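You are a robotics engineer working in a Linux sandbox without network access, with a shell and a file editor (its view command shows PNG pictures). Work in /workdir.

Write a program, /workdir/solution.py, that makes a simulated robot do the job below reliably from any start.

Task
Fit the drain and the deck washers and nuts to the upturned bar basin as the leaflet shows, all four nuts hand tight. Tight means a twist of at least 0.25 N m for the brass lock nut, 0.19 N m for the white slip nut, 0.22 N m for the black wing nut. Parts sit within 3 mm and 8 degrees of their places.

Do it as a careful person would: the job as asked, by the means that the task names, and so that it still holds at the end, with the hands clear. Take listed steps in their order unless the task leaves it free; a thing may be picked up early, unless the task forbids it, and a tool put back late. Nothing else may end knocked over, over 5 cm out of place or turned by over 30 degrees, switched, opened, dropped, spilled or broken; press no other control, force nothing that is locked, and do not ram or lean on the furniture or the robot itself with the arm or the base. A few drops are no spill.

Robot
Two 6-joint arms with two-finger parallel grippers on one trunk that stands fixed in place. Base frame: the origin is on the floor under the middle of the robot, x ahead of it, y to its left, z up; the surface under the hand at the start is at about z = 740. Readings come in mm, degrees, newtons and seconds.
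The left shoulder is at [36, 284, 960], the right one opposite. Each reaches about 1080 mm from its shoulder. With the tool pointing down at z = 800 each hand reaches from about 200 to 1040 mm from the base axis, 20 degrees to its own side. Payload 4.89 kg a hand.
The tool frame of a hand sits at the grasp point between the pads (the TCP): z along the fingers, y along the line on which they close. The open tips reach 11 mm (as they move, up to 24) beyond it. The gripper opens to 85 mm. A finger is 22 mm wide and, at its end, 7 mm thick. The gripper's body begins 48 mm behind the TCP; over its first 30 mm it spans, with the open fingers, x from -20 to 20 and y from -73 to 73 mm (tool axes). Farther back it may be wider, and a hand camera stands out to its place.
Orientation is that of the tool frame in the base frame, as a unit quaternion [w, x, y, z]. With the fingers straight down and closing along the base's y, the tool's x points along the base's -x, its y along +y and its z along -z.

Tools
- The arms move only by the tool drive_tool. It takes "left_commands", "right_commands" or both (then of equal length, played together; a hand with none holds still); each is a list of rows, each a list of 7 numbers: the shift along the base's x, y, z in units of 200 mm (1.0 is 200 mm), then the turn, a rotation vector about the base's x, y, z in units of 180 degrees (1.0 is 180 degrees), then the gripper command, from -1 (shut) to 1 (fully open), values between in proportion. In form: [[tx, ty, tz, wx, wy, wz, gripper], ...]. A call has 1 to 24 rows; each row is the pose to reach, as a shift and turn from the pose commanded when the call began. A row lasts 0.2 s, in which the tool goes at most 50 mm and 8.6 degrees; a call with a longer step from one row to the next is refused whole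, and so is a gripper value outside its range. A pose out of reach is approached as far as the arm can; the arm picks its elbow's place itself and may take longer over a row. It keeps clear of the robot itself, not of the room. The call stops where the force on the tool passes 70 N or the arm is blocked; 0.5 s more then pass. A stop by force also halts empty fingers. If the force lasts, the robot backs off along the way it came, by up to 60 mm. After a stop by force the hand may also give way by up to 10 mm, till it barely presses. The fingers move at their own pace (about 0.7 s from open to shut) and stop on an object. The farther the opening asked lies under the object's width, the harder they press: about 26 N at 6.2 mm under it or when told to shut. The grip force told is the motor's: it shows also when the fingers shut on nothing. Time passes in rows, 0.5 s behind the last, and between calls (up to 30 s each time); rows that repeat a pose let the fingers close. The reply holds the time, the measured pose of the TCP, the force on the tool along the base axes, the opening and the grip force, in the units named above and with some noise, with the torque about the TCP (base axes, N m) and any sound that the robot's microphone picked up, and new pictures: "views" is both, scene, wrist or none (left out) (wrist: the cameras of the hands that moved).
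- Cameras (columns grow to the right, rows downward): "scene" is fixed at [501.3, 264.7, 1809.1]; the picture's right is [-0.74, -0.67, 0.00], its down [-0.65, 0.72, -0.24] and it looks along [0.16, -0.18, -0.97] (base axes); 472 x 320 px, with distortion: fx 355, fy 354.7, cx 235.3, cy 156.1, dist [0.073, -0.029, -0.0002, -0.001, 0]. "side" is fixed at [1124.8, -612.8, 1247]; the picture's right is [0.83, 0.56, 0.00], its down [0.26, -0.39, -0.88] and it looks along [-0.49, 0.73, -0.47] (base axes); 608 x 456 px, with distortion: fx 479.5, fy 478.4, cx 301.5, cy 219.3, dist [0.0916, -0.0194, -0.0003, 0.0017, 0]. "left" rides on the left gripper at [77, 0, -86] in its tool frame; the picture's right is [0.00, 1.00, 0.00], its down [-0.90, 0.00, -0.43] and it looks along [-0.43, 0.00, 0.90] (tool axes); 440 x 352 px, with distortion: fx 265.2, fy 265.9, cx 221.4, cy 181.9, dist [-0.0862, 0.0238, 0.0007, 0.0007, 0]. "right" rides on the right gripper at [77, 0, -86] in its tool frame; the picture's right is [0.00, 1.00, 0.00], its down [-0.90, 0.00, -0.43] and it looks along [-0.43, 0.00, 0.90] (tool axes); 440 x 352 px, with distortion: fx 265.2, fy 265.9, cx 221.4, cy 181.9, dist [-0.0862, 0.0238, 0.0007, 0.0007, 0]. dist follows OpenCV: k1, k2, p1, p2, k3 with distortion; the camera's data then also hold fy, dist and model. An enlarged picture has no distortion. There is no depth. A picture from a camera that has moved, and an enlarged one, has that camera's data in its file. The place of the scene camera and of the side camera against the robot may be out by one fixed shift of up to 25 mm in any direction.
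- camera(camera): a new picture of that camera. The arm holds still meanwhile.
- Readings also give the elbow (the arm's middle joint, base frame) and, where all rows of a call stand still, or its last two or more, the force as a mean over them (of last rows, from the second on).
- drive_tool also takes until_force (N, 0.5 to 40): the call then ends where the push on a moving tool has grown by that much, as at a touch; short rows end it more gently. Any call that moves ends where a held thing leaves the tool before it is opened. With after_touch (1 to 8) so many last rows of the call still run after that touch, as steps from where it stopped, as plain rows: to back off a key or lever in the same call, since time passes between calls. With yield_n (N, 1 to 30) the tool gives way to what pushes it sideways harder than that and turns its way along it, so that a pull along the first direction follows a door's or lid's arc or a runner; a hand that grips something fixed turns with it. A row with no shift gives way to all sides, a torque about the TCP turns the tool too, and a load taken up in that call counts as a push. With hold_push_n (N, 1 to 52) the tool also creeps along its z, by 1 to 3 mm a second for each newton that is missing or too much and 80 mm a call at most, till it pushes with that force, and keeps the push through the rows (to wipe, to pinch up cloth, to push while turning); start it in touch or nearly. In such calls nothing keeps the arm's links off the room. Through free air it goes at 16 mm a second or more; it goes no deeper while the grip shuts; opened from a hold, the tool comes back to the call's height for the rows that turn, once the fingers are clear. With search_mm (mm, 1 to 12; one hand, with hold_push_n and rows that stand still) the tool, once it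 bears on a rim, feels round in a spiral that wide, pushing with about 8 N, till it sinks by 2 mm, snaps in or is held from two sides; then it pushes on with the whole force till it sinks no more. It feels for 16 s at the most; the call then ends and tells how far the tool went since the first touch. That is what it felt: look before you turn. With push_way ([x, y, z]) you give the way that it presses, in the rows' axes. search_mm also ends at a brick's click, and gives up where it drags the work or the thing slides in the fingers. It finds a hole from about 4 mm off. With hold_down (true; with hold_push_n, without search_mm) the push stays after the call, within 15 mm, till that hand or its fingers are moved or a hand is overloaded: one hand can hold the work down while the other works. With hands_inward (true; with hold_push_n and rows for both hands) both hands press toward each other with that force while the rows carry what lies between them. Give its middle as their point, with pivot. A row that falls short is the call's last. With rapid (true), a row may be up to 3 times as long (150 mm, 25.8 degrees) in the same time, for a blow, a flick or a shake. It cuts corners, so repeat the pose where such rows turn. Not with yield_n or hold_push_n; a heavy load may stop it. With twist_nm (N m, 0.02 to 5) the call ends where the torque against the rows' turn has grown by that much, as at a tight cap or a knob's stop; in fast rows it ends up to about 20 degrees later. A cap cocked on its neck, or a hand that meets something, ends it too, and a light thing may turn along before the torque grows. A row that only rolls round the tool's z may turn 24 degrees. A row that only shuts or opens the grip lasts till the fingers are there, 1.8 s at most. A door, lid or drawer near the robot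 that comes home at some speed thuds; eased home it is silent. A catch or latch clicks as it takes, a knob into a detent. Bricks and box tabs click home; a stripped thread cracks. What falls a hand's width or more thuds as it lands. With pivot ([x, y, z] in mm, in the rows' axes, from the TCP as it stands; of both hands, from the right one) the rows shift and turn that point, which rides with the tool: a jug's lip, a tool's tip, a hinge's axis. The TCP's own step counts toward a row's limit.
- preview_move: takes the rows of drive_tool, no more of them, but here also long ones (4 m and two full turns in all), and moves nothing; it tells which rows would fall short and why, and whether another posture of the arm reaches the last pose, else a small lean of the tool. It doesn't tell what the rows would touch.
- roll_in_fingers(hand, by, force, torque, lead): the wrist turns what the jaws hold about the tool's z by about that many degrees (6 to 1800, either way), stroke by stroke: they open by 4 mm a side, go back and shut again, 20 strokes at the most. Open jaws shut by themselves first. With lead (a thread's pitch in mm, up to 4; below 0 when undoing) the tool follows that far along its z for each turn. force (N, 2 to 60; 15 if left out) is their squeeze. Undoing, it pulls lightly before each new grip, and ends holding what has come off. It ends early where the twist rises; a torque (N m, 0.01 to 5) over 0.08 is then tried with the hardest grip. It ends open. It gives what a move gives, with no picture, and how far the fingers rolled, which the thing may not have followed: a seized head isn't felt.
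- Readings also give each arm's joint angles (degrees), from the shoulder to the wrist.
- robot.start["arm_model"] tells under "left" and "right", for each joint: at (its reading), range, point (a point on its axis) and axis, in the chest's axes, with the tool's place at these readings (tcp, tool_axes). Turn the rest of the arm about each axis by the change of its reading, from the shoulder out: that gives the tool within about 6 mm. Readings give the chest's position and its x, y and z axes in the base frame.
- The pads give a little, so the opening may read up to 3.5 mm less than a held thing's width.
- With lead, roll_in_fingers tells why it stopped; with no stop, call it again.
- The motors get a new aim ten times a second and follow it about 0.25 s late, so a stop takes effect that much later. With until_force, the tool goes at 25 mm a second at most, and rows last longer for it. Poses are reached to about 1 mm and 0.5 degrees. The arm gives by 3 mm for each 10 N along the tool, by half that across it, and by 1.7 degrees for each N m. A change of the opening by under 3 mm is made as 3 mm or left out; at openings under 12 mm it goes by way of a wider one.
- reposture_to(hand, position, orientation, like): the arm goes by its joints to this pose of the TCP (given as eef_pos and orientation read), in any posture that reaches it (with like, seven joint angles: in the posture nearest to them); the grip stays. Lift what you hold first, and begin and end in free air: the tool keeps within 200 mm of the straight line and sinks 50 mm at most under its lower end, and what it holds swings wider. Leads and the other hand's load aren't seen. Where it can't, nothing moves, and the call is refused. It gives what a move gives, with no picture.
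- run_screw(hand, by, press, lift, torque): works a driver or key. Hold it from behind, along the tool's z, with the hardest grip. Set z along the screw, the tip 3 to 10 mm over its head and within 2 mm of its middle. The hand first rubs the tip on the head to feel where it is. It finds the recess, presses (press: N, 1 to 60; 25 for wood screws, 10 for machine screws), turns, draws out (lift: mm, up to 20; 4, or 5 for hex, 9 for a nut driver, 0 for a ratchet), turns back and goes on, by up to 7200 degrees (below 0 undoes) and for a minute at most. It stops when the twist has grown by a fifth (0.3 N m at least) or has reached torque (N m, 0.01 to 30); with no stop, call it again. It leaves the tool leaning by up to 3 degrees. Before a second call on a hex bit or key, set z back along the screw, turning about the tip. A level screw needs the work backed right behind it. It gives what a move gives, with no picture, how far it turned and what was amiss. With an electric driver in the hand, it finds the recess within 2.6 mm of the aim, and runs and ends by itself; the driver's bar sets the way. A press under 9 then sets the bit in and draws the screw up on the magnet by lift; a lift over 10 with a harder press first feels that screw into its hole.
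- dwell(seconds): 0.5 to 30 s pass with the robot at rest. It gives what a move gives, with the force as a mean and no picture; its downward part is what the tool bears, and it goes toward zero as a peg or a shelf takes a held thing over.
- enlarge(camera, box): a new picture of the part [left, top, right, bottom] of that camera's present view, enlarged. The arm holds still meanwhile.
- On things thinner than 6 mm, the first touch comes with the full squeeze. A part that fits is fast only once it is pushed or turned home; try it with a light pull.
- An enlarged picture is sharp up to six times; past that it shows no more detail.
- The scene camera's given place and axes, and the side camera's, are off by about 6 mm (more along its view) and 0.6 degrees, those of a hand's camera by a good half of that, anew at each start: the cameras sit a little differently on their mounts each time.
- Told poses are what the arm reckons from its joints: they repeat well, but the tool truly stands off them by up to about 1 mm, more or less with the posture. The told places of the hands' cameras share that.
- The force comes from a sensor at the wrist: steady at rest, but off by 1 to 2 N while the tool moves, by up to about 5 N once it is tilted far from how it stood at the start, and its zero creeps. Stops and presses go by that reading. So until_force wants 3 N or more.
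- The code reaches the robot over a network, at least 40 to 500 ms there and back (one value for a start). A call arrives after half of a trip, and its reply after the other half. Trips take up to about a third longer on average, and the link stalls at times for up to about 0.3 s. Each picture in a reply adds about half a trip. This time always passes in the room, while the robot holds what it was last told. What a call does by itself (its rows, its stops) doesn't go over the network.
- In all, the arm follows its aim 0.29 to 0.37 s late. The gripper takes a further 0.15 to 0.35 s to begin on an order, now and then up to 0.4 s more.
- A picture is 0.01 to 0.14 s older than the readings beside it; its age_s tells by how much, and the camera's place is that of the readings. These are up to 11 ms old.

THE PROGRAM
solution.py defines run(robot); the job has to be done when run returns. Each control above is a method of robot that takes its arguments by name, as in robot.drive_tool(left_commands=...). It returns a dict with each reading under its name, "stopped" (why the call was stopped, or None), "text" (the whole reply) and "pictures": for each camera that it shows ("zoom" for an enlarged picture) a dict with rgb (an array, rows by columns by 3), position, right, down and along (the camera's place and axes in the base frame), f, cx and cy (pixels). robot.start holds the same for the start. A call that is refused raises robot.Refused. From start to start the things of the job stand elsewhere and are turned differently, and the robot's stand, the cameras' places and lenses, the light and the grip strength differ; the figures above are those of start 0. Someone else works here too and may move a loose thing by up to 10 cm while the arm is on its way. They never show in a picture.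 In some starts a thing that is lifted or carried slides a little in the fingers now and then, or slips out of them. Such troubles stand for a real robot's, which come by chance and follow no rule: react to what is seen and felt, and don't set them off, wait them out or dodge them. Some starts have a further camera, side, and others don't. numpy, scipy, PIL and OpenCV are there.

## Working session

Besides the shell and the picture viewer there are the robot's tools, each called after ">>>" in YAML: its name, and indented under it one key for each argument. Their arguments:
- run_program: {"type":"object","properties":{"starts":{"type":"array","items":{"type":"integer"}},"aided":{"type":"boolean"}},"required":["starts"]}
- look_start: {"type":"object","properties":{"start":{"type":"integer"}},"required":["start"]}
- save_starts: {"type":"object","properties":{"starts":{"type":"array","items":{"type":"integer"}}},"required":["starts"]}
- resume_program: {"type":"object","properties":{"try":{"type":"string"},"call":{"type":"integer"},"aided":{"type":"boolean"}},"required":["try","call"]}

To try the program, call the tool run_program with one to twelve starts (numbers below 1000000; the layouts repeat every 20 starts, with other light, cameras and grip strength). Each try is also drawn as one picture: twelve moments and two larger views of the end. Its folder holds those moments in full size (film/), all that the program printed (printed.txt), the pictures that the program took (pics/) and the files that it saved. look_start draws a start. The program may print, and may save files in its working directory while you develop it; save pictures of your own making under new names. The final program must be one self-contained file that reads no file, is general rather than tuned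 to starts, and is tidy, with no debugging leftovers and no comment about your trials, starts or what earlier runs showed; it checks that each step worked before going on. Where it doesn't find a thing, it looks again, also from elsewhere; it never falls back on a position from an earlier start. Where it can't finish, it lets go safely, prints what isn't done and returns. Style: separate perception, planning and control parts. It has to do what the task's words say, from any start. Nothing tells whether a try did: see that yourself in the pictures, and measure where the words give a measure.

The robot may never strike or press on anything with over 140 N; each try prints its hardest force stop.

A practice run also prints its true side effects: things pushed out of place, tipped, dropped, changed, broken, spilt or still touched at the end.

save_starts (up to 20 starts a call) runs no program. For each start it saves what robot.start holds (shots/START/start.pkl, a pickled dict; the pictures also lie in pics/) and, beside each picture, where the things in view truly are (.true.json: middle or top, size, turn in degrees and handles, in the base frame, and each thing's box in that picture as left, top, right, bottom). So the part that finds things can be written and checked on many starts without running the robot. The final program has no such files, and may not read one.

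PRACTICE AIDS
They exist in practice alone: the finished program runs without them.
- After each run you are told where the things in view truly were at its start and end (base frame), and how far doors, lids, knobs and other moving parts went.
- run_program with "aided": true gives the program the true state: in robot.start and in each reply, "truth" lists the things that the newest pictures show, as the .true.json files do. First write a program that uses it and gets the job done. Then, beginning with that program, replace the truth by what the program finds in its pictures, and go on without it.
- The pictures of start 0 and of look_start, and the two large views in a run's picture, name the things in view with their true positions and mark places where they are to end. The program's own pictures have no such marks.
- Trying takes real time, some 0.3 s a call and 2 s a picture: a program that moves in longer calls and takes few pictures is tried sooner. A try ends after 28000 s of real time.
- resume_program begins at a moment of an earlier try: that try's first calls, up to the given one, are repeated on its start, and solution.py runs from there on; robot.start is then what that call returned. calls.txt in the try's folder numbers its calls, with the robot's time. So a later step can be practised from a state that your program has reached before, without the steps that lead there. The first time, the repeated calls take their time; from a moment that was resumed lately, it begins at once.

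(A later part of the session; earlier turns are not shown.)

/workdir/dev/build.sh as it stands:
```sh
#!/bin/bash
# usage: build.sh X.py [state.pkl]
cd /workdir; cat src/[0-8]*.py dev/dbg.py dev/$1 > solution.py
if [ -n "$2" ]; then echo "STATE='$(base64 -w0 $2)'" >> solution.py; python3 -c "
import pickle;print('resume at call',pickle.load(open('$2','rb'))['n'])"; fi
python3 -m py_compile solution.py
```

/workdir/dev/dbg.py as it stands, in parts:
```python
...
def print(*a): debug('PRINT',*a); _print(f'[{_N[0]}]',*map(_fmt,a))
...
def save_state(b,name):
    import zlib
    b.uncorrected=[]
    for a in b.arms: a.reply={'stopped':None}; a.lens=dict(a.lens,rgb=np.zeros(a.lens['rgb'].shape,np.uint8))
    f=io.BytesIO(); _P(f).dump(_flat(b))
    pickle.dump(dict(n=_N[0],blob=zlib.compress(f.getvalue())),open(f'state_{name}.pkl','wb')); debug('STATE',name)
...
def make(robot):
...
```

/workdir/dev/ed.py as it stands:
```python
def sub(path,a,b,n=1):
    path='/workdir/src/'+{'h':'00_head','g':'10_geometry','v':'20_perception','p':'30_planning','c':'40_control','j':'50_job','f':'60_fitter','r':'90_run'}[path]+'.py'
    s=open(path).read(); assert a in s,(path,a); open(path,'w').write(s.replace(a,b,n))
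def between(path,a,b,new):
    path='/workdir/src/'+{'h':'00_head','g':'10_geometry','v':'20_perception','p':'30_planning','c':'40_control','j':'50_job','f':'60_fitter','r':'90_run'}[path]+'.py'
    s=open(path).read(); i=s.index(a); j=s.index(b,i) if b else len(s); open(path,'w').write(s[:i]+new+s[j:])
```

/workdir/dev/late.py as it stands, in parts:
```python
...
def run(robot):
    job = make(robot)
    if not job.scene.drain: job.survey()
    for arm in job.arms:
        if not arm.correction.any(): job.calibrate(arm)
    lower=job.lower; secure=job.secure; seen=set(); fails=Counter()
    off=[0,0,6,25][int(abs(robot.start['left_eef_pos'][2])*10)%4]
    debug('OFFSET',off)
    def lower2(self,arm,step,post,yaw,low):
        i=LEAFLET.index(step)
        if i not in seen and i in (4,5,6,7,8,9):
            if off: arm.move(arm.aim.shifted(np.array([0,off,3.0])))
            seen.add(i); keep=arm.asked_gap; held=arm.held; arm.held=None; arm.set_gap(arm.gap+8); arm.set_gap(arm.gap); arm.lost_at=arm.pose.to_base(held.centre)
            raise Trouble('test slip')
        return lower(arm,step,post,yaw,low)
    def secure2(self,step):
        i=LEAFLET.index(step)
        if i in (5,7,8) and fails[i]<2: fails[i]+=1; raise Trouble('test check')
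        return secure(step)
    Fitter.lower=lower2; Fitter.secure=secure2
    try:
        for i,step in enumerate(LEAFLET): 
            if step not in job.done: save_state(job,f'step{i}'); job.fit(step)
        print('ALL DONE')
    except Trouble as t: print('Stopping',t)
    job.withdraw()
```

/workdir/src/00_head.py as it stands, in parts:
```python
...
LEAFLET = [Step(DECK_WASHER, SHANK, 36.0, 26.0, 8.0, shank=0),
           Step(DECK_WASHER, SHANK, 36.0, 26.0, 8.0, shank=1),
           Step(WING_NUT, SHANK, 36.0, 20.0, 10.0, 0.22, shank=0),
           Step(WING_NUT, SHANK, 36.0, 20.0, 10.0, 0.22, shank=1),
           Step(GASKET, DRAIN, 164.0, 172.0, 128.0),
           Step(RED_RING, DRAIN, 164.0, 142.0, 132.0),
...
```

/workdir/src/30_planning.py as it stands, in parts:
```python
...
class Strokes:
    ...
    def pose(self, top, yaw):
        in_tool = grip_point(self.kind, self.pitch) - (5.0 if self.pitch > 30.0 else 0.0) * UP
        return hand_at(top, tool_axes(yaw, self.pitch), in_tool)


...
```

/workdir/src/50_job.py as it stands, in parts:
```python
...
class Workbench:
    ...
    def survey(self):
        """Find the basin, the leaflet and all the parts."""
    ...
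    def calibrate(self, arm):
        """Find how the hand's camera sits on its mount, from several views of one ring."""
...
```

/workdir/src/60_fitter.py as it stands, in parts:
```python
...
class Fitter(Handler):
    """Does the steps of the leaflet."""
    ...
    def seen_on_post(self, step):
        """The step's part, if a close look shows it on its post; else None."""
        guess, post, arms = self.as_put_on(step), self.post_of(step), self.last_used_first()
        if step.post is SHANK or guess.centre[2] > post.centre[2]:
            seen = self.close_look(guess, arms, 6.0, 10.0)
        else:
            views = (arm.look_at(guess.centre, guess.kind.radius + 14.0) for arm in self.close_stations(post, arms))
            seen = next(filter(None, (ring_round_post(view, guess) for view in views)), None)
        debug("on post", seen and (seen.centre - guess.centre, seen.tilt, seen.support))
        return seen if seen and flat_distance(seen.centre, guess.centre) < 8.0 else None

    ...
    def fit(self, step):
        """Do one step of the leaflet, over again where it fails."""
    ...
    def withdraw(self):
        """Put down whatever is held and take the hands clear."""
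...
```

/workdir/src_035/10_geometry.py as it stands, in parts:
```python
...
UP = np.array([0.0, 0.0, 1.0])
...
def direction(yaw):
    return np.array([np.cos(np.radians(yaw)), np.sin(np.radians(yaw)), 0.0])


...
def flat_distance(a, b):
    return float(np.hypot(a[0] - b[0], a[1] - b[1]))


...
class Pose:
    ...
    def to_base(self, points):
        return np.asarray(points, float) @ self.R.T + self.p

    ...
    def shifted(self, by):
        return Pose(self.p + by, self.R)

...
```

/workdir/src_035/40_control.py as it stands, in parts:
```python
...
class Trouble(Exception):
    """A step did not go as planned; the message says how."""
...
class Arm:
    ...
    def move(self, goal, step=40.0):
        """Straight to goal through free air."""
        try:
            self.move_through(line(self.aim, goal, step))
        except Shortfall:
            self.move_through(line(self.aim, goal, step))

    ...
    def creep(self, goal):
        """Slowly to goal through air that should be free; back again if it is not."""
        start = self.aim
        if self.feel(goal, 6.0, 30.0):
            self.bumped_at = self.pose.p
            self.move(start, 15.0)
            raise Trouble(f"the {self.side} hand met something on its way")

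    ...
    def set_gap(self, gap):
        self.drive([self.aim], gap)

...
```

```bash
cd /workdir/dev; cat > lean.py <<'EOF'
# test: parts let go off the axis over their posts
def run(robot):
    job = make(robot)
    if not job.scene.drain: job.survey()
    for arm in job.arms:
        if not arm.correction.any(): job.calibrate(arm)
    lower=job.lower; seen=set(); rng=np.random.default_rng(int(abs(robot.start['left_eef_pos'][2])*10))
    if 'STATE' in globals(): seen={len(job.done)}
    def lower2(self,arm,step,post,yaw,low):
        i=LEAFLET.index(step)
        if i not in seen and i in (0,2,4,5,6,7,8,9):
            off=rng.uniform(0.5,1.6)*step.kind.radius*direction(rng.uniform(0,360))+rng.uniform(10,30)*UP
            try: arm.move(arm.aim.shifted(off[2]*UP)); arm.creep(arm.aim.shifted(off*[1,1,0]))
            except Trouble: pass
            seen.add(i); held=arm.held; arm.held=None; arm.set_gap(arm.gap+8); arm.set_gap(arm.gap); arm.lost_at=arm.pose.to_base(held.centre)
            raise Trouble(f'test slip {step.kind.name} {off}')
        return lower(arm,step,post,yaw,low)
    Fitter.lower=lower2
    try:
        for i,step in enumerate(LEAFLET): 
            if step not in job.done: save_state(job,f'step{i}'); job.fit(step)
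        print('ALL DONE')
    except Trouble as t: print('Stopping',t)
    job.withdraw()
EOF
./build.sh lean.py runs/037_start413/state_trouble423.pkl
```

```text
resume at call 423
```

>>> resume_program:
  try: "037_start413"
  call: 423

```text
start 413: the program ran to its end; ended at 1642 s after 361 calls; force stops 0; side effects: none; picture: runs/038_start413/film.png
truly, at the start (base frame, mm): upturned bar basin middle [653.0, 95.0, 822.0], turned -89.0 degrees; black drain gasket middle [600.0, 360.0, 754.0], turned -90.0 degrees; red friction ring middle [712.0, 362.0, 753.0], turned -93.0 degrees; white tailpiece washer middle [751.0, 541.0, 746.0], turned 57.0 degrees; chrome tailpiece middle [629.0, -230.0, 790.0], turned 92.0 degrees; steel deck washer middle [608.0, -130.0, 753.0], turned -90.0 degrees; steel deck washer middle [676.0, -130.0, 753.0], turned -90.0 degrees; brass lock nut middle [526.0, 495.0, 746.0], turned 164.0 degrees; white slip nut middle [802.0, -163.0, 748.0], turned -71.0 degrees; black wing nut middle [885.0, 363.0, 758.0], turned 153.0 degrees; black wing nut middle [732.0, -252.0, 758.0], turned 104.0 degrees
truly, at the end (base frame, mm): upturned bar basin middle [653.0, 95.0, 822.0], turned -89.0 degrees; black drain gasket middle [696.0, 95.0, 870.0], turned -55.0 degrees; red friction ring middle [696.0, 96.0, 873.0], turned -36.0 degrees; white tailpiece washer middle [630.0, 21.0, 870.0], turned -120.0 degrees; chrome tailpiece middle [629.0, -230.0, 790.0], turned 92.0 degrees; steel deck washer middle [527.0, 168.0, 749.0], turned -130.0 degrees; steel deck washer middle [530.0, 18.0, 749.0], turned -130.0 degrees; brass lock nut middle [695.0, 96.0, 880.0], turned -88.0 degrees; white slip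 nut middle [802.0, -163.0, 748.0], turned -71.0 degrees; black wing nut middle [527.0, 168.0, 768.0], turned 160.0 degrees; black wing nut middle [530.0, 18.0, 768.0], turned 168.0 degrees
[503] Trying again: test slip red friction ring [-13.1  27.8  14.8].
[569] Trying again: the fingers missed the brass lock nut.
[595] Trying again: test slip brass lock nut [-2.4 25.6 20.6].
[768] Trying again: test slip white tailpiece washer [-18.6 -10.4  22. ].
[771] Trying again: the white tailpiece washer is 11.2 mm off its seat.
[772] Trying again: the white tailpiece washer is 11.1 mm off its seat.
[774] Trying again: the white tailpiece washer is 11.1 mm off its seat.
[775] Trying again: the white tailpiece washer is 11.1 mm off its seat.
[777] Trying again: the white tailpiece washer is 11.1 mm off its seat.
[778] Trying again: the white tailpiece washer is 11.1 mm off its seat.
[780] Trying again: the white tailpiece washer is 11.1 mm off its seat.
[781] Trying again: the white tailpiece washer is 11.1 mm off its seat.
[783] Trying again: the white tailpiece washer is 11.1 mm off its seat.
[783] Stopping the white tailpiece washer could not be fitted
```

```bash
cd /workdir/dev; grep -v "twist\|free\|resting\|STATE" ../runs/038_start413/log.txt | cut -c1-210 | head -90
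```

```text
[424 810s] STOP stopped in row 1 (left hand): the held thing left the tool; the commanded pose is now the measured one 0.00 17.60
[426 812s] inspect [696.5  95.4 868. ] left
[430 815s] confirm ((white slip nut, 0.59), (chrome tailpiece, 0.43)) ()
[431 815s] confirm ((black drain gasket, 0.75)) ((black drain gasket, [723.   85.1 890. ], 51.19, 0.81))
[433 823s] inspect [721.6  85.7 868. ] left
[433 823s] aside black drain gasket [721.4  85.  889.7] 50.92 -22.43 right Grasp(yaw=np.float64(0.0), pitch=30.0, opening=15.2, shallow=3.0, cost=np.float64(1.7029925600419347))
[439 838s] down False -2.5 p [727.3  55.  898.6] yaw -7.58 F [0.8 0.4 0.1] T (-0.01, 0.08, 0.07) gap 14.40 
[442 840s] held None gap 6.40
[446 855s] put [ 665. -320.  742.] 0 5.3 p [ 658.9 -344.8  766.3] yaw 0.10 F [-0.3 -0.3 -0.6] T (0.00, -0.08, 0.02) gap 6.40 stopped in row 8 (right hand): the force on the tool changed by as much as was asked;
[452 863s] confirm ((black drain gasket, 0.95)) ((black drain gasket, [ 663.6 -319.   743.2], 0.27, 1.00))
[456 878s] hover black drain gasket right 0.00 0.00 3.00 [ 663.4 -319.   744. ] ([ 663.1 -318.9  743.8], 0.10, 0.96)
[459 884s] down True -0.2 p [ 662.9 -344.1  764.1] yaw -0.11 F [0.  0.2 1.4] T (-0.03, 0.00, 0.04) gap 14.70 stopped in row 11 (right hand): the force on the tool changed by as much as was asked; the commanded 
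[462 887s] held ([-0.2 -0.2 -0.2], 0.10, 0.81) gap 7.70
[465 894s] post 0.00 166.00 [696.5  95.4 901. ] ([-1.7  0.7  0.1], 1.00)
[466 894s] held ([-0.1  0.1  0.1], 0.22, 0.81) gap 7.70
[469 899s] lowered 163.72 True [0.2 0.4 1. ]
[473 902s] sight drain ([ 0.  -0.4  0.4], 0.00, 1.00)
[476 908s] touch right 0.00 -0.12 17.72 [0.  0.8 0.6]
[477 910s] pushed 10.00 [-0.   0.6  6.6]
[478 913s] pushed 20.00 [ 0.1  0.7 -0.7]
[479 914s] STOP stopped in row 2 (right hand): the held thing left the tool; the commanded pose is now the measured one 85.10 49.30
[480 915s] SECURED black drain gasket -0.68
[487 948s] hover red friction ring left 0.00 0.00 0.00 [712.4 361.4 754. ] ([712.8 361.7 753.8], 0.44, 0.93)
[490 953s] down False -1.1 p [713.  361.5 766.2] yaw -0.11 F [-0.1  0.   1.2] T (-0.02, -0.01, 0.00) gap 72.30 
[493 956s] held ([ 0.7 -0.9 -0.7], 0.89, 0.92) gap 57.60
[496 963s] post 0.00 140.00 [694.8  96.1 901. ] ([ 1.1 -0.5  0. ], 1.00)
[497 963s] held ([ 0.3 -0.  -0.2], 0.28, 0.81) gap 57.60
[503 970s] PRINT Trying again: test slip red friction ring [-13.1  27.8  14.8].
[505 981s] inspect [696.   95.5 868. ] left
[509 986s] confirm ((white slip nut, 0.65), (chrome tailpiece, 0.50)) ()
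[511 996s] inspect [684.2 126.8 868. ] left
[511 996s] aside red friction ring [684.5 126.5 888.4] 46.91 111.45 left Grasp(yaw=-68.5535132403935, pitch=45.0, opening=72.0, shallow=0.0, cost=np.float64(-5.357441445993442))
[516 1008s] down False -2.6 p [682.  134.4 894. ] yaw -68.72 F [0.6 0.1 0.9] T (0.01, 0.07, -0.04) gap 72.30 
[522 1028s] put [712.4 361.4 753. ] 0 -0.8 p [711.6 361.  761.9] yaw 0.00 F [-0.2 -0.5  1.2] T (0.03, -0.03, 0.02) gap 57.60 stopped in row 13 (left hand): the force on the tool changed by as much as was asked;
[528 1036s] confirm ((red friction ring, 0.78)) ((red friction ring, [714.3 360.5 752.9], 1.22, 0.84))
[532 1052s] hover red friction ring left 0.00 0.00 0.00 [714.  360.5 754. ] ([713.8 360.4 753.8], 0.35, 0.94)
[535 1056s] down False -0.7 p [713.7 360.5 766.5] yaw 0.11 F [ 0.1 -0.5  0.5] T (0.05, 0.03, 0.02) gap 72.30 
[538 1059s] held ([ 0.5 -0.6 -0.3], 0.12, 0.91) gap 57.60
[541 1066s] post 0.00 138.00 [696.   95.5 901. ] ([-0.1  0.2  0.1], 1.00)
[542 1066s] held ([ 0.2 -0.1 -0.6], 0.57, 0.85) gap 57.00
[546 1074s] lowered 137.97 False [0.  0.1 1. ]
[550 1078s] sight drain ([ 0.1 -0.   0. ], 0.00, 1.00)
[554 1088s] touch left 0.00 -0.00 -0.28 [0.3 0.  1.8]
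[556 1090s] SECURED red friction ring -0.28
[563 1122s] hover brass lock nut left 0.00 0.00 0.00 [527.5 495.  753. ] ([527.1 494.9 753.1], 0.56, 0.91)
[566 1126s] down False 0.3 p [527.5 495.1 763.6] yaw 0.00 F [ 0.2 -0.4  1.1] T (0.04, 0.06, 0.01) gap 71.00 
[569 1131s] PRINT Trying again: the fingers missed the brass lock nut.
[573 1144s] confirm ((chrome tailpiece, 0.67), (brass lock nut, 0.66)) ((brass lock nut, [499.7 398.9 753.7], 1.59, 0.76), (brass lock nut, [499.8 398.8 753.3], 1.61, 0.76))
[579 1168s] hover brass lock nut left -30.00 0.00 0.00 [499.9 398.7 753. ] ([499.1 398.2 753.1], 0.71, 0.88)
[582 1173s] down False 0.4 p [499.4 398.5 763.7] yaw -30.27 F [ 0.  -0.2  1. ] T (0.02, 0.01, 0.01) gap 71.00 
[585 1175s] held ([ 0.4 -0.2 -0.1], 0.31, 0.73) gap 56.30
[588 1183s] post 0.00 134.00 [695.8  95.8 901. ] ([ 0.2 -0.2  0.1], 1.00)
[589 1183s] held ([-0.1 -0.1  0. ], 0.41, 0.84) gap 56.30
[595 1190s] PRINT Trying again: test slip brass lock nut [-2.4 25.6 20.6].
[597 1201s] round post (([-4.5  2.4 -0.7], 0.30, False))
[599 1203s] round post (([-0.6  4.  -2.3], 0.28, False))
[601 1207s] round post (([ 0.2 -4.  -2.1], 0.23, False))
[601 1207s] on post None
[603 1209s] inspect [696.   95.6 868. ] left
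[605 1212s] inspect [696.   95.6 868. ] left
[609 1216s] confirm ((white slip nut, 0.48)) ()
[611 1223s] inspect [693.5 127.8 868. ] left
[611 1223s] aside brass lock nut [693.8 128.1 892.5] 49.64 95.13 left Grasp(yaw=-84.86895279663395, pitch=45.0, opening=73.0, shallow=0.0, cost=np.float64(-5.085517453389434))
[616 1234s] down False -0.7 p [693.1 136.  900.5] yaw -84.76 F [ 0.5 -0.4  1.5] T (0.11, 0.05, -0.04) gap 73.00 
[622 1254s] put [650.  460.  746.5] 0 2.8 p [651.4 459.4 760.7] yaw -0.34 F [-0.2 -0.3  1.6] T (0.01, 0.01, 0.00) gap 56.30 stopped in row 11 (left hand): the force on the tool changed by as much as was asked; 
[628 1264s] confirm ((brass lock nut, 0.70), (chrome tailpiece, 0.65)) ((brass lock nut, [651.8 459.3 752. ], 1.09, 0.85))
[632 1280s] hover brass lock nut left 0.00 0.00 0.00 [651.5 459.3 753. ] ([651.1 459.2 752.9], 0.49, 0.93)
[635 1284s] down False 0.4 p [650.5 459.1 763.5] yaw -0.11 F [ 0.3 -0.2  1.1] T (0.00, 0.07, 0.02) gap 71.00 
[638 1287s] held ([ 0.5 -1.  -0. ], 0.40, 0.83) gap 56.30
[641 1294s] post 0.00 134.00 [696.   95.6 901. ] ([-0.3  0.   0. ], 1.00)
[642 1294s] held ([ 0.1  0.  -0.3], 0.64, 0.82) gap 56.30
[645 1302s] lowered 143.36 True [ 0.3 -0.8  1.6]
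[649 1305s] sight drain ([0.  0.3 0. ], 0.00, 1.00)
[649 1305s] screw left 0.00 110.00 -130.00 110.00 [695.8  95.9 895.5]
[739 1442s] sight drain ([ 0.   0.1 -0.1], 0.00, 1.00)
[743 1451s] touch left 0.00 29.09 -0.18 [ 0.4 -0.4  1.8]
[745 1453s] SECURED brass lock nut -0.18
[752 1484s] hover white tailpiece washer left 0.00 0.00 0.00 [751.6 541.2 752. ] ([751.5 540.8 751.9], 0.39, 0.99)
[755 1489s] down False 0.1 p [751.7 541.2 769.7] yaw 0.46 F [ 0.  -0.4  1. ] T (0.02, 0.02, 0.02) gap 44.50 
[758 1491s] held ([ 0.4 -0.3 -0.1], 0.18, 0.95) gap 32.00
[761 1498s] post 0.00 161.00 [695.7  95.6 901. ] ([-0.   0.2  0.1], 1.00)
[762 1498s] held ([ 0.  -0.  -0.1], 0.13, 0.93) gap 32.00
[768 1504s] PRINT Trying again: test slip white tailpiece washer [-18.6 -10.4  22. ].
[770 1517s] on post ([  0.5   0.  -12.1], 0.28, 0.54)
[771 1517s] sight white tailpiece washer ([  0.5   0.  -12.2], 0.22, 0.52)
[771 1517s] SECURED white tailpiece washer 11.17
[771 1517s] PRINT Trying again: the white tailpiece washer is 11.2 mm off its seat.
[772 1517s] sight white tailpiece washer ([  0.5  -0.  -12.1], 0.23, 0.53)
[772 1517s] SECURED white tailpiece washer 11.11
[772 1517s] PRINT Trying again: the white tailpiece washer is 11.1 mm off its seat.
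```

```bash
cd /workdir/dev; python3 - <<'EOF'
from ed import *
sub('f','''        return seen if seen and flat_distance(seen.centre, guess.centre) < 8.0 else None''',
'''        there = seen and flat_distance(seen.centre, guess.centre) < 8.0 and seen.centre[2] > guess.centre[2] - 6.0
        return seen if there else None''')
EOF
./build.sh lean.py
```

```text
(no output)
```

>>> run_program:
  starts: [502,504,506,508,511,514]

```text
start 502: the program ran to its end; ended at 1680 s after 575 calls; force stops 0; side effects: none; picture: runs/039_start502/film.png
truly, at the start (base frame, mm): upturned bar basin middle [811.0, -80.0, 822.0], turned -91.0 degrees; black drain gasket middle [650.0, 210.0, 754.0], turned -90.0 degrees; red friction ring middle [749.0, 206.0, 753.0], turned -93.0 degrees; white tailpiece washer middle [781.0, 159.0, 746.0], turned -63.0 degrees; chrome tailpiece middle [850.0, -309.0, 790.0], turned -1.0 degrees; steel deck washer middle [658.0, -280.0, 753.0], turned -90.0 degrees; steel deck washer middle [726.0, -280.0, 753.0], turned -90.0 degrees; brass lock nut middle [652.0, 392.0, 746.0], turned 81.0 degrees; white slip nut middle [650.0, -390.0, 748.0], turned -28.0 degrees; black wing nut middle [579.0, 170.0, 758.0], turned 94.0 degrees; black wing nut middle [920.0, -422.0, 758.0], turned -33.0 degrees
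truly, at the end (base frame, mm): upturned bar basin middle [811.0, -80.0, 822.0], turned -91.0 degrees; black drain gasket middle [650.0, 210.0, 754.0], turned -90.0 degrees; red friction ring middle [749.0, 206.0, 753.0], turned -93.0 degrees; white tailpiece washer middle [781.0, 159.0, 746.0], turned -63.0 degrees; chrome tailpiece middle [850.0, -309.0, 790.0], turned -1.0 degrees; steel deck washer middle [685.0, -153.0, 749.0], turned -10.0 degrees; steel deck washer middle [686.0, 1.0, 771.0], turned -179.0 degrees; brass lock nut middle [652.0, 392.0, 746.0], turned 81.0 degrees; white slip nut middle [650.0, -390.0, 748.0], turned -28.0 degrees; black wing nut middle [556.0, 434.0, 758.0], turned 168.0 degrees; black wing nut middle [920.0, -422.0, 758.0], turned -33.0 degrees
[96] Trying again: test slip steel deck washer [  4.3 -25.1  27.5].
[168] Trying again: the fingers missed the steel deck washer.
[208] Trying again: the fingers missed the steel deck washer.
[248] Trying again: the fingers missed the steel deck washer.
[292] Trying again: the fingers missed the steel deck washer.
[363] Trying again: the fingers missed the steel deck washer.
[452] Trying again: the fingers missed the black wing nut.
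[479] Trying again: the tap shank was not where it had been.
[490] Trying again: the tap shank was not where it had been.
[501] Trying again: the tap shank was not where it had been.
[512] Trying again: the tap shank was not where it had been.
[523] Trying again: the tap shank was not where it had been.
[534] Trying again: the tap shank was not where it had been.
[545] Trying again: the tap shank was not where it had been.
[556] Trying again: the tap shank was not where it had been.
[567] Trying again: the tap shank was not where it had been.
[567] Stopping the black wing nut could not be fitted

start 504: the program ran to its end; ended at 2492 s after 1006 calls; force stops 0; side effects: none; picture: runs/039_start504/film.png
truly, at the start (base frame, mm): upturned bar basin middle [775.0, 68.0, 822.0], turned -81.0 degrees; black drain gasket middle [645.0, 307.0, 754.0], turned -88.0 degrees; red friction ring middle [740.0, 310.0, 753.0], turned -90.0 degrees; white tailpiece washer middle [557.0, 351.0, 746.0], turned -112.0 degrees; chrome tailpiece middle [848.0, -267.0, 790.0], turned 3.0 degrees; steel deck washer middle [658.0, -180.0, 753.0], turned -90.0 degrees; steel deck washer middle [726.0, -180.0, 753.0], turned -90.0 degrees; brass lock nut middle [755.0, 442.0, 746.0], turned -142.0 degrees; white slip nut middle [775.0, -328.0, 748.0], turned 75.0 degrees; black wing nut middle [853.0, 442.0, 758.0], turned 31.0 degrees; black wing nut middle [864.0, -196.0, 758.0], turned -104.0 degrees
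truly, at the end (base frame, mm): upturned bar basin middle [775.0, 68.0, 822.0], turned -81.0 degrees; black drain gasket middle [824.0, 84.0, 894.0], turned -60.0 degrees; red friction ring middle [807.0, 93.0, 895.0], turned -92.0 degrees; white tailpiece washer middle [557.0, 351.0, 746.0], turned -112.0 degrees; chrome tailpiece middle [848.0, -267.0, 790.0], turned 3.0 degrees; steel deck washer middle [641.0, 124.0, 749.0], turned 57.0 degrees; steel deck washer middle [663.0, -24.0, 749.0], turned -90.0 degrees; brass lock nut middle [755.0, 442.0, 746.0], turned -142.0 degrees; white slip nut middle [775.0, -328.0, 748.0], turned 75.0 degrees; black wing nut middle [663.0, -25.0, 768.0], turned 166.0 degrees; black wing nut middle [640.0, 123.0, 768.0], turned -2.0 degrees
[96] Trying again: test slip steel deck washer [19.9 -0.8 19.8].
[125] Trying again: there is no room to put the steel deck washer down.
[131] Trying again: the steel deck washer can't be put on as it was held.
[170] Trying again: the steel deck washer slipped out of the right hand.
[260] Trying again: test slip black wing nut [-15.9 -20.9  27.6].
[296] Trying again: the black wing nut slipped out of the right hand.
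[636] Trying again: test slip black drain gasket [-3.  17.4 24.3].
[672] Trying again: test slip red friction ring [-4.5 22.3 24.5].
[1005] Stopping the red friction ring was not found

start 506: the program ran to its end; ended at 1262 s after 412 calls; force stops 0; side effects: none; picture: runs/039_start506/film.png
truly, at the start (base frame, mm): upturned bar basin middle [673.0, -61.0, 822.0], turned -95.0 degrees; black drain gasket middle [600.0, 210.0, 754.0], turned -90.0 degrees; red friction ring middle [697.0, 211.0, 753.0], turned -92.0 degrees; white tailpiece washer middle [811.0, 372.0, 746.0], turned 70.0 degrees; chrome tailpiece middle [559.0, -367.0, 790.0], turned 172.0 degrees; steel deck washer middle [608.0, -280.0, 753.0], turned -90.0 degrees; steel deck washer middle [672.0, -283.0, 753.0], turned -92.0 degrees; brass lock nut middle [892.0, 352.0, 746.0], turned -133.0 degrees; white slip nut middle [777.0, -512.0, 748.0], turned 76.0 degrees; black wing nut middle [836.0, 154.0, 758.0], turned -79.0 degrees; black wing nut middle [812.0, -374.0, 758.0], turned 52.0 degrees
truly, at the end (base frame, mm): upturned bar basin middle [673.0, -61.0, 822.0], turned -95.0 degrees; black drain gasket middle [600.0, 210.0, 754.0], turned -90.0 degrees; red friction ring middle [697.0, 211.0, 753.0], turned -92.0 degrees; white tailpiece washer middle [811.0, 372.0, 746.0], turned 70.0 degrees; chrome tailpiece middle [559.0, -367.0, 790.0], turned 172.0 degrees; steel deck washer middle [542.0, -125.0, 749.0], turned -21.0 degrees; steel deck washer middle [558.0, 25.0, 771.0], turned -74.0 degrees; brass lock nut middle [892.0, 352.0, 746.0], turned -133.0 degrees; white slip nut middle [777.0, -512.0, 748.0], turned 76.0 degrees; black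 wing nut middle [651.0, 430.0, 758.0], turned 1.0 degrees; black wing nut middle [812.0, -374.0, 758.0], turned 52.0 degrees
[128] Trying again: test slip steel deck washer [-16.4  -5.7  28. ].
[193] Trying again: the fingers missed the steel deck washer.
[217] Trying again: the steel deck washer slipped out of the left hand.
[243] Trying again: the steel deck washer slipped out of the left hand.
[305] Trying again: the tap shank was not where it had been.
[316] Trying again: the tap shank was not where it had been.
[327] Trying again: the tap shank was not where it had been.
[338] Trying again: the tap shank was not where it had been.
[349] Trying again: the tap shank was not where it had been.
[360] Trying again: the tap shank was not where it had been.
[371] Trying again: the tap shank was not where it had been.
[382] Trying again: the tap shank was not where it had been.
[393] Trying again: the tap shank was not where it had been.
[404] Trying again: the tap shank was not where it had been.
[404] Stopping the black wing nut could not be fitted

start 508: the program ran to its end; ended at 796 s after 291 calls; force stops 0; side effects: none; picture: runs/039_start508/film.png
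truly, at the start (base frame, mm): upturned bar basin middle [709.0, 157.0, 822.0], turned 93.0 degrees; black drain gasket middle [637.0, 410.0, 754.0], turned -86.0 degrees; red friction ring middle [740.0, 410.0, 753.0], turned -90.0 degrees; white tailpiece washer middle [775.0, 445.0, 746.0], turned 176.0 degrees; chrome tailpiece middle [812.0, -65.0, 790.0], turned -80.0 degrees; steel deck washer middle [658.0, -80.0, 753.0], turned -90.0 degrees; steel deck washer middle [726.0, -80.0, 753.0], turned -90.0 degrees; brass lock nut middle [877.0, 483.0, 746.0], turned -141.0 degrees; white slip nut middle [912.0, -169.0, 748.0], turned -16.0 degrees; black wing nut middle [660.0, 526.0, 758.0], turned -124.0 degrees; black wing nut middle [582.0, -177.0, 758.0], turned -128.0 degrees
truly, at the end (base frame, mm): upturned bar basin middle [709.0, 156.0, 822.0], turned 93.0 degrees; black drain gasket middle [637.0, 410.0, 754.0], turned -86.0 degrees; red friction ring middle [740.0, 410.0, 753.0], turned -90.0 degrees; white tailpiece washer middle [775.0, 445.0, 746.0], turned 176.0 degrees; chrome tailpiece middle [812.0, -65.0, 790.0], turned -80.0 degrees; steel deck washer middle [837.0, 89.0, 749.0], turned 50.0 degrees; steel deck washer middle [828.0, 238.0, 749.0], turned -154.0 degrees; brass lock nut middle [877.0, 483.0, 746.0], turned -141.0 degrees; white slip nut middle [912.0, -169.0, 748.0], turned -16.0 degrees; black wing nut middle [844.0, 299.0, 765.0], turned -124.0 degrees; black wing nut middle [829.0, 238.0, 775.0], turned 136.0 degrees
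[99] Trying again: test slip steel deck washer [21.  11.  27.9].
[124] Trying again: there is no room to put the steel deck washer down.
[130] Trying again: the steel deck washer can't be put on as it was held.
[248] Trying again: test slip black wing nut [-4.6 17.1 12.1].
[290] Trying again: no hand can turn the black wing nut.
[290] Trying again: no hand can turn the black wing nut.
[290] Trying again: no hand can turn the black wing nut.
[290] Trying again: no hand can turn the black wing nut.
[290] Trying again: no hand can turn the black wing nut.
[290] Trying again: no hand can turn the black wing nut.
[290] Trying again: no hand can turn the black wing nut.
[290] Trying again: no hand can turn the black wing nut.
[290] Trying again: no hand can turn the black wing nut.
[290] Stopping the black wing nut could not be fitted

start 511: the program ran to its end; ended at 768 s after 213 calls; force stops 0; side effects: none; picture: runs/039_start511/film.png
truly, at the start (base frame, mm): upturned bar basin middle [806.0, 82.0, 822.0], turned -87.0 degrees; black drain gasket middle [650.0, 310.0, 754.0], turned -90.0 degrees; red friction ring middle [740.0, 310.0, 753.0], turned -90.0 degrees; white tailpiece washer middle [647.0, 448.0, 746.0], turned -72.0 degrees; chrome tailpiece middle [665.0, -287.0, 790.0], turned 30.0 degrees; steel deck washer middle [653.0, -179.0, 753.0], turned -92.0 degrees; steel deck washer middle [726.0, -180.0, 753.0], turned -90.0 degrees; brass lock nut middle [751.0, 427.0, 746.0], turned 169.0 degrees; white slip nut middle [816.0, -178.0, 748.0], turned 21.0 degrees; black wing nut middle [672.0, 526.0, 758.0], turned -98.0 degrees; black wing nut middle [876.0, -337.0, 758.0], turned -131.0 degrees
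truly, at the end (base frame, mm): upturned bar basin middle [806.0, 82.0, 822.0], turned -87.0 degrees; black drain gasket middle [650.0, 310.0, 754.0], turned -90.0 degrees; red friction ring middle [740.0, 310.0, 753.0], turned -90.0 degrees; white tailpiece washer middle [647.0, 448.0, 746.0], turned -72.0 degrees; chrome tailpiece middle [665.0, -287.0, 790.0], turned 30.0 degrees; steel deck washer middle [685.0, 133.0, 765.0], turned -147.0 degrees; steel deck washer middle [726.0, -180.0, 753.0], turned -90.0 degrees; brass lock nut middle [751.0, 427.0, 746.0], turned 169.0 degrees; white slip nut middle [816.0, -178.0, 748.0], turned 21.0 degrees; black wing nut middle [672.0, 526.0, 758.0], turned -98.0 degrees; black wing nut middle [876.0, -337.0, 758.0], turned -131.0 degrees
[95] Trying again: test slip steel deck washer [  8.1 -16.2  16.4].
[123] Trying again: there is no room to put the steel deck washer down.
[129] Trying again: the steel deck washer can't be put on as it was held.
[144] Trying again: there is no room to put the steel deck washer down.
[150] Trying again: the steel deck washer can't be put on as it was held.
[165] Trying again: there is no room to put the steel deck washer down.
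[171] Trying again: the steel deck washer can't be put on as it was held.
[185] Trying again: there is no room to put the steel deck washer down.
[191] Trying again: the steel deck washer can't be put on as it was held.
[206] Trying again: there is no room to put the steel deck washer down.
[206] Stopping the steel deck washer could not be fitted

start 514: the program ran to its end; ended at 735 s after 267 calls; force stops 0; side effects: none; picture: runs/039_start514/film.png
truly, at the start (base frame, mm): upturned bar basin middle [805.0, -59.0, 822.0], turned -96.0 degrees; black drain gasket middle [647.0, 207.0, 754.0], turned -93.0 degrees; red friction ring middle [766.0, 210.0, 753.0], turned -97.0 degrees; white tailpiece washer middle [914.0, 199.0, 746.0], turned -12.0 degrees; chrome tailpiece middle [842.0, -372.0, 790.0], turned -20.0 degrees; steel deck washer middle [655.0, -275.0, 753.0], turned -90.0 degrees; steel deck washer middle [724.0, -277.0, 753.0], turned -90.0 degrees; brass lock nut middle [556.0, 198.0, 746.0], turned -12.0 degrees; white slip nut middle [795.0, -528.0, 748.0], turned -158.0 degrees; black wing nut middle [721.0, 420.0, 758.0], turned -21.0 degrees; black wing nut middle [883.0, -284.0, 758.0], turned -5.0 degrees
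truly, at the end (base frame, mm): upturned bar basin middle [805.0, -59.0, 822.0], turned -96.0 degrees; black drain gasket middle [647.0, 207.0, 754.0], turned -93.0 degrees; red friction ring middle [766.0, 210.0, 753.0], turned -97.0 degrees; white tailpiece washer middle [914.0, 199.0, 746.0], turned -12.0 degrees; chrome tailpiece middle [842.0, -372.0, 790.0], turned -20.0 degrees; steel deck washer middle [662.0, 10.0, 749.0], turned -42.0 degrees; steel deck washer middle [687.0, 28.0, 750.0], turned -129.0 degrees; brass lock nut middle [556.0, 198.0, 746.0], turned -12.0 degrees; white slip nut middle [795.0, -528.0, 748.0], turned -158.0 degrees; black wing nut middle [721.0, 420.0, 758.0], turned -21.0 degrees; black wing nut middle [883.0, -284.0, 758.0], turned -5.0 degrees
[125] Trying again: test slip steel deck washer [-8.4 -7.  22. ].
[192] Trying again: the tap shank was not where it had been.
[203] Trying again: the tap shank was not where it had been.
[214] Trying again: the tap shank was not where it had been.
[230] Trying again: the steel deck washer did not go on.
[240] Trying again: the steel deck washer has shifted in the fingers.
[263] Trying again: no hand can touch the steel deck washer.
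[263] Trying again: no hand can touch the steel deck washer.
[266] Trying again: no hand can touch the steel deck washer.
[266] Trying again: no hand can touch the steel deck washer.
[266] Stopping the steel deck washer could not be fitted
```

```bash
cd /workdir/dev; f(){ awk -v a=$2 -v b=$3 '{n=substr($1,2)+0} n>=a&&n<=b' ../runs/$1/log.txt | grep -v "twist\|free\|STATE\|resting\|confirm.*) ()" | sed 's/np.float64//g' | cut -c1-190; }; echo 502; f 039_start502 96 215; f 039_start502 330 480; echo 511; f 039_start511 95 131
```

```text
502
[96 195s] PRINT Trying again: test slip steel deck washer [  4.3 -25.1  27.5].
[99 205s] on post ([10.5  2.3  2.1], 1.03, 0.51)
[101 208s] inspect [687.3  -3.  748. ] right
[108 230s] hover steel deck washer right 10.00 0.00 0.00 [ 725.5 -279.8  754. ] ([ 726.2 -279.5  754.1], 0.15, 1.00)
[111 235s] down False 0.6 p [ 726.5 -278.7  771. ] yaw 9.76 F [-0.1  0.   0. ] T (0.00, -0.03, 0.01) gap 56.40 
[114 239s] held ([-0.1  0.8  0.2], 0.13, 0.88) gap 41.20
[117 246s] post -80.00 13.00 [687.3  -3.  776. ] ([-0.3 -0.2 -0. ], 1.00)
[118 246s] held ([-0.2  0.   0.1], 0.25, 0.81) gap 40.90
[121 254s] lowered 13.30 False [-0.2  0.1  0.2]
[126 262s] sight tap shank ([-0.2 -0.2 -0.5], 0.00, 1.00)
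[132 283s] touch right 12.00 84.99 0.94 [0.6 0.1 1.7]
[133 285s] pushed 10.00 [ 0.3 -0.4  0.5]
[135 288s] SECURED steel deck washer 0.54
[139 299s] confirm ((black wing nut, 0.54), (steel deck washer, 0.52)) ((steel deck washer, [687.3  -2.2 750.5], 3.82, 0.62))
[141 306s] inspect [691.4 -27.6 748. ] right
[143 312s] inspect [691.4 -27.6 748. ] right
[145 319s] inspect [687.   -3.2 748. ] right
[147 322s] inspect [687.   -3.2 748. ] right
[150 325s] confirm ((black wing nut, 0.56), (steel deck washer, 0.54), (chrome tailpiece, 0.46)) ((steel deck washer, [686.9  -2.4 750.4], 5.80, 0.58))
[153 336s] confirm ((steel deck washer, 0.52), (white tailpiece washer, 0.43)) ((steel deck washer, [690.9 -34.4 753.5], 1.29, 0.65), (steel deck washer, [690.8 -34.5 753.9], 1.39, 0.64))
[156 348s] confirm ((black wing nut, 0.61), (steel deck washer, 0.47)) ((steel deck washer, [686.3  -2.9 753. ], 0.30, 0.61))
[158 348s] confirm ((steel deck washer, 0.65)) ((steel deck washer, [691.5 -33.7 755.2], 3.79, 0.65), (steel deck washer, [692.1 -33.7 754. ], 3.04, 0.62))
[158 348s] aside steel deck washer [691.8 -33.7 753. ] 0.00 0.00 right Grasp(yaw=(80.0), pitch=35.0, opening=49.0, shallow=3.0, cost=(2.5972555249461466))
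[162 386s] hover steel deck washer right 80.00 35.00 3.00 [691.8 -33.7 754. ] ([693.  -33.4 749.9], 0.28, 0.63)
[165 393s] down True 0.0 p [692.3 -36.7 771.7] yaw 80.04 F [ 2.7 -0.9  1. ] T (0.04, 0.33, 0.20) gap 49.20 stopped in row 11 (right hand): the force on the tool changed by as much as was ask
[166 396s] STOP stopped in row 1 (right hand): the held thing left the tool; the commanded pose is now the measured one 85.10 34.80
[168 399s] PRINT Trying again: the fingers missed the steel deck washer.
[170 409s] inspect [687.   -3.2 748. ] right
[172 412s] inspect [687.   -3.2 748. ] right
[176 417s] confirm ((black wing nut, 0.55), (steel deck washer, 0.45)) ((steel deck washer, [685.5  -2.5 753.7], 2.79, 0.56))
[180 426s] confirm ((black wing nut, 0.55), (steel deck washer, 0.47)) ((steel deck washer, [686.2  -2.4 750.5], 5.30, 0.65), (steel deck washer, [686.4  -2.4 750.9], 4.34, 0.62))
[185 438s] inspect [ 650.9 -279.5  740. ] right
[187 441s] inspect [ 650.9 -279.5  740. ] right
[189 444s] inspect [ 727.2 -279.6  740. ] right
[191 446s] inspect [ 727.2 -279.6  740. ] right
[194 450s] confirm ((steel deck washer, 0.42)) ((steel deck washer, [688.  -34.4 751.9], 0.79, 0.68), (steel deck washer, [691.1 -32.4 745.7], 1.06, 0.74))
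[198 459s] confirm ((steel deck washer, 0.74)) ((steel deck washer, [687.3 -34.  755.7], 5.17, 0.64), (steel deck washer, [687.5 -34.  755.1], 4.41, 0.63))
[198 459s] aside steel deck washer [687.8 -34.  753. ] 0.00 0.00 right Grasp(yaw=(-70.0), pitch=35.0, opening=49.0, shallow=3.0, cost=(4.068811308593733))
[202 497s] hover steel deck washer right -70.00 35.00 3.00 [687.8 -34.  754. ] ([689.1 -35.  749.2], 0.55, 0.59)
[205 504s] down True 0.7 p [688.1 -32.  771.7] yaw -70.25 F [-1.4  0.7  0.6] T (-0.08, -0.18, 0.09) gap 49.20 stopped in row 11 (right hand): the force on the tool changed by as much as was 
[206 506s] STOP stopped in row 1 (right hand): the held thing left the tool; the commanded pose is now the measured one 85.10 34.40
[208 509s] PRINT Trying again: the fingers missed the steel deck washer.
[210 519s] inspect [687.   -3.2 748. ] right
[212 522s] inspect [687.   -3.2 748. ] right
[339 858s] confirm ((steel deck washer, 0.58)) ((steel deck washer, [687.7 -34.  749.9], 2.49, 0.70), (steel deck washer, [687.6 -34.1 750.5], 5.30, 0.67))
[342 868s] confirm ((black wing nut, 0.55), (steel deck washer, 0.46)) ((steel deck washer, [685.9  -2.5 751.7], 2.96, 0.64), (steel deck washer, [686.1  -2.4 750.8], 4.23, 0.62))
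[344 868s] confirm ((steel deck washer, 0.70)) ((steel deck washer, [689.9 -33.9 740.1], 1.10, 0.56))
[347 881s] confirm ((black wing nut, 0.54), (steel deck washer, 0.46)) ((steel deck washer, [685.8  -2.5 752. ], 3.81, 0.56))
[348 881s] confirm ((steel deck washer, 0.56)) ((steel deck washer, [686.4 -34.  754.8], 3.97, 0.63))
[351 892s] confirm ((black wing nut, 0.60), (steel deck washer, 0.52), (chrome tailpiece, 0.42)) ((steel deck washer, [686.2  -2.2 751. ], 4.72, 0.59))
[353 892s] confirm ((steel deck washer, 0.63)) ((steel deck washer, [686.4 -34.  754.1], 5.68, 0.70), (steel deck washer, [686.3 -34.  754.8], 4.25, 0.67))
[353 892s] aside steel deck washer [686.5 -34.  753. ] 0.00 0.00 right Grasp(yaw=(80.0), pitch=35.0, opening=49.0, shallow=3.0, cost=(9.235477975260398))
[357 935s] hover steel deck washer right 80.00 35.00 3.00 [686.5 -34.  754. ] ([687.9 -33.9 749.7], 0.15, 0.66)
[360 941s] down True 0.2 p [687.6 -36.4 771.6] yaw 79.97 F [ 2.5 -0.5  1.4] T (0.00, 0.31, 0.17) gap 49.20 stopped in row 11 (right hand): the force on the tool changed by as much as was ask
[361 943s] STOP stopped in row 1 (right hand): the held thing left the tool; the commanded pose is now the measured one 85.10 34.40
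[363 946s] PRINT Trying again: the fingers missed the steel deck washer.
[365 962s] inspect [687.   -3.2 748. ] right
[367 965s] inspect [687.   -3.2 748. ] right
[371 970s] confirm ((black wing nut, 0.54), (steel deck washer, 0.52), (chrome tailpiece, 0.49)) ((steel deck washer, [686.1  -2.2 750.6], 4.73, 0.56))
[373 970s] confirm ((black wing nut, 0.54), (steel deck washer, 0.52), (chrome tailpiece, 0.46)) ((steel deck washer, [686.7  -1.9 750.4], 4.73, 0.56))
[376 984s] confirm ((black wing nut, 0.55), (steel deck washer, 0.47), (chrome tailpiece, 0.42)) ((steel deck washer, [685.4  -2.3 753.1], 1.52, 0.66), (steel deck washer, [685.2  -2.3 753.6
[380 995s] confirm ((steel deck washer, 0.43)) ((steel deck washer, [690.8 -31.8 743.9], 2.02, 0.61))
[383 1004s] confirm ((black wing nut, 0.54), (steel deck washer, 0.54), (chrome tailpiece, 0.43)) ((steel deck washer, [686.1  -2.2 751.1], 5.14, 0.57))
[385 1004s] confirm ((steel deck washer, 0.61)) ((steel deck washer, [686.4 -33.8 756.1], 1.81, 0.63))
[388 1019s] ends 243.93
[388 1019s] confirm ((black wing nut, 0.53), (steel deck washer, 0.50), (chrome tailpiece, 0.43)) ((steel deck washer, [685.7  -2.3 752.2], 3.24, 0.58))
[389 1019s] confirm ((steel deck washer, 0.63)) ((steel deck washer, [688.3 -33.8 748. ], 3.40, 0.64))
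[389 1019s] aside steel deck washer [687.8 -33.8 749. ] 0.00 0.00 right Grasp(yaw=(-70.0), pitch=35.0, opening=49.0, shallow=3.0, cost=(16.068811308593734))
[393 1059s] hover steel deck washer right -70.00 35.00 3.00 [687.8 -33.8 750. ] ([688.  -34.9 749.7], 0.53, 0.55)
[396 1066s] down True 0.2 p [687.1 -31.6 771.7] yaw -70.23 F [-1.3  0.6 -0.1] T (-0.06, -0.22, 0.08) gap 49.20 stopped in row 11 (right hand): the force on the tool changed by as much as was
[399 1070s] held ([ 0.   0.6 -0.5], 0.45, 0.81) gap 40.90
[403 1084s] put [ 657.7 -279.8  753. ] 0 0.1 p [ 654.7 -280.   777.1] yaw -0.11 F [2.5 1.1 1.6] T (-0.12, 0.30, -0.09) gap 40.90 stopped in row 13 (right hand): the force on the tool changed
[409 1093s] confirm ((steel deck washer, 0.86)) ((steel deck washer, [ 657.2 -279.8  754.6], 0.24, 1.00))
[413 1110s] hover steel deck washer right 0.00 0.00 0.00 [ 657.4 -279.8  754. ] ([ 657.5 -279.9  754. ], 0.17, 0.99)
[416 1115s] down False 0.6 p [ 657.7 -279.7  770.9] yaw 0.23 F [-0.1 -0.4  0.4] T (0.07, -0.02, 0.00) gap 56.00 
[419 1119s] held ([ 0.2  0.3 -0.1], 0.24, 0.90) gap 41.20
[422 1126s] post 40.00 13.00 [ 685.1 -153.1  776. ] ([ 0.3  0.4 -0.1], 1.00)
[423 1126s] held ([-0.  0. -0.], 0.16, 0.91) gap 41.20
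[426 1134s] lowered 12.77 False [ 0.6 -0.1  0. ]
[431 1142s] sight tap shank ([ 0.2 -0.2 -0. ], 0.00, 1.00)
[436 1158s] touch right 0.00 40.06 -0.09 [-0.2 -0.2  0.7]
[438 1160s] SECURED steel deck washer -0.09
[446 1203s] hover black wing nut left 89.61 0.00 0.00 [576.9 169.8 784.6] ([578.9 170.5 776.4], 0.43, 0.97)
[449 1209s] down False -0.5 p [578.9 169.7 783.7] yaw 89.60 F [-1.1 -0.5  1. ] T (0.04, -0.14, 0.00) gap 44.50 
[452 1213s] PRINT Trying again: the fingers missed the black wing nut.
[456 1233s] confirm ((black wing nut, 0.89)) ((black wing nut, [545.9 231.6 775.6], 0.31, 0.96))
[462 1256s] hover black wing nut left -59.34 0.00 0.00 [545.8 231.5 776. ] ([546.  231.7 776.4], 0.24, 0.98)
[465 1261s] down False 0.1 p [545.8 231.9 784.2] yaw -59.08 F [-1.5 -0.2  0.6] T (0.04, -0.19, 0.00) gap 44.50 
[468 1265s] held ([-0.1 -0.1  0.4], 0.32, 0.88) gap 30.00
[471 1274s] post 0.00 10.00 [687.   -3.2 776. ] None
[479 1289s] basin ([ 0.3  0.5 -0. ], -0.07) (([853.5 -80.2 900.1]), (), ([ 685.2 -153.1  775.8]))
[479 1289s] PRINT Trying again: the tap shank was not where it had been.
511
[95 182s] PRINT Trying again: test slip steel deck washer [  8.1 -16.2  16.4].
[105 212s] on post None
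[108 222s] inspect [677.4 149.9 748. ] left
[113 237s] aside steel deck washer [ 725.9 -180.5  753. ] 0.00 0.00 right Grasp(yaw=(0.0), pitch=0.0, opening=56.0, shallow=0.0, cost=(-6.5))
[117 268s] hover steel deck washer right 0.00 0.00 0.00 [ 725.9 -180.5  754. ] ([ 726.2 -180.3  754. ], 0.08, 0.99)
[120 273s] down False 0.3 p [ 726.5 -179.9  770.7] yaw 0.00 F [-1.  -0.4  0.1] T (0.08, -0.14, 0.01) gap 56.50 
[123 277s] held ([ 0.3  0.4 -0. ], 0.12, 0.91) gap 42.00
[123 277s] PRINT Trying again: there is no room to put the steel deck washer down.
[127 317s] put [ 725.9 -180.5  753. ] 0 -0.0 p [ 726.4 -180.3  769.8] yaw 0.00 F [-0.6  0.8  0.5] T (-0.07, -0.08, 0.00) gap 42.00 stopped in row 13 (right hand): the force on the tool chang
[129 320s] PRINT Trying again: the steel deck washer can't be put on as it was held.
```

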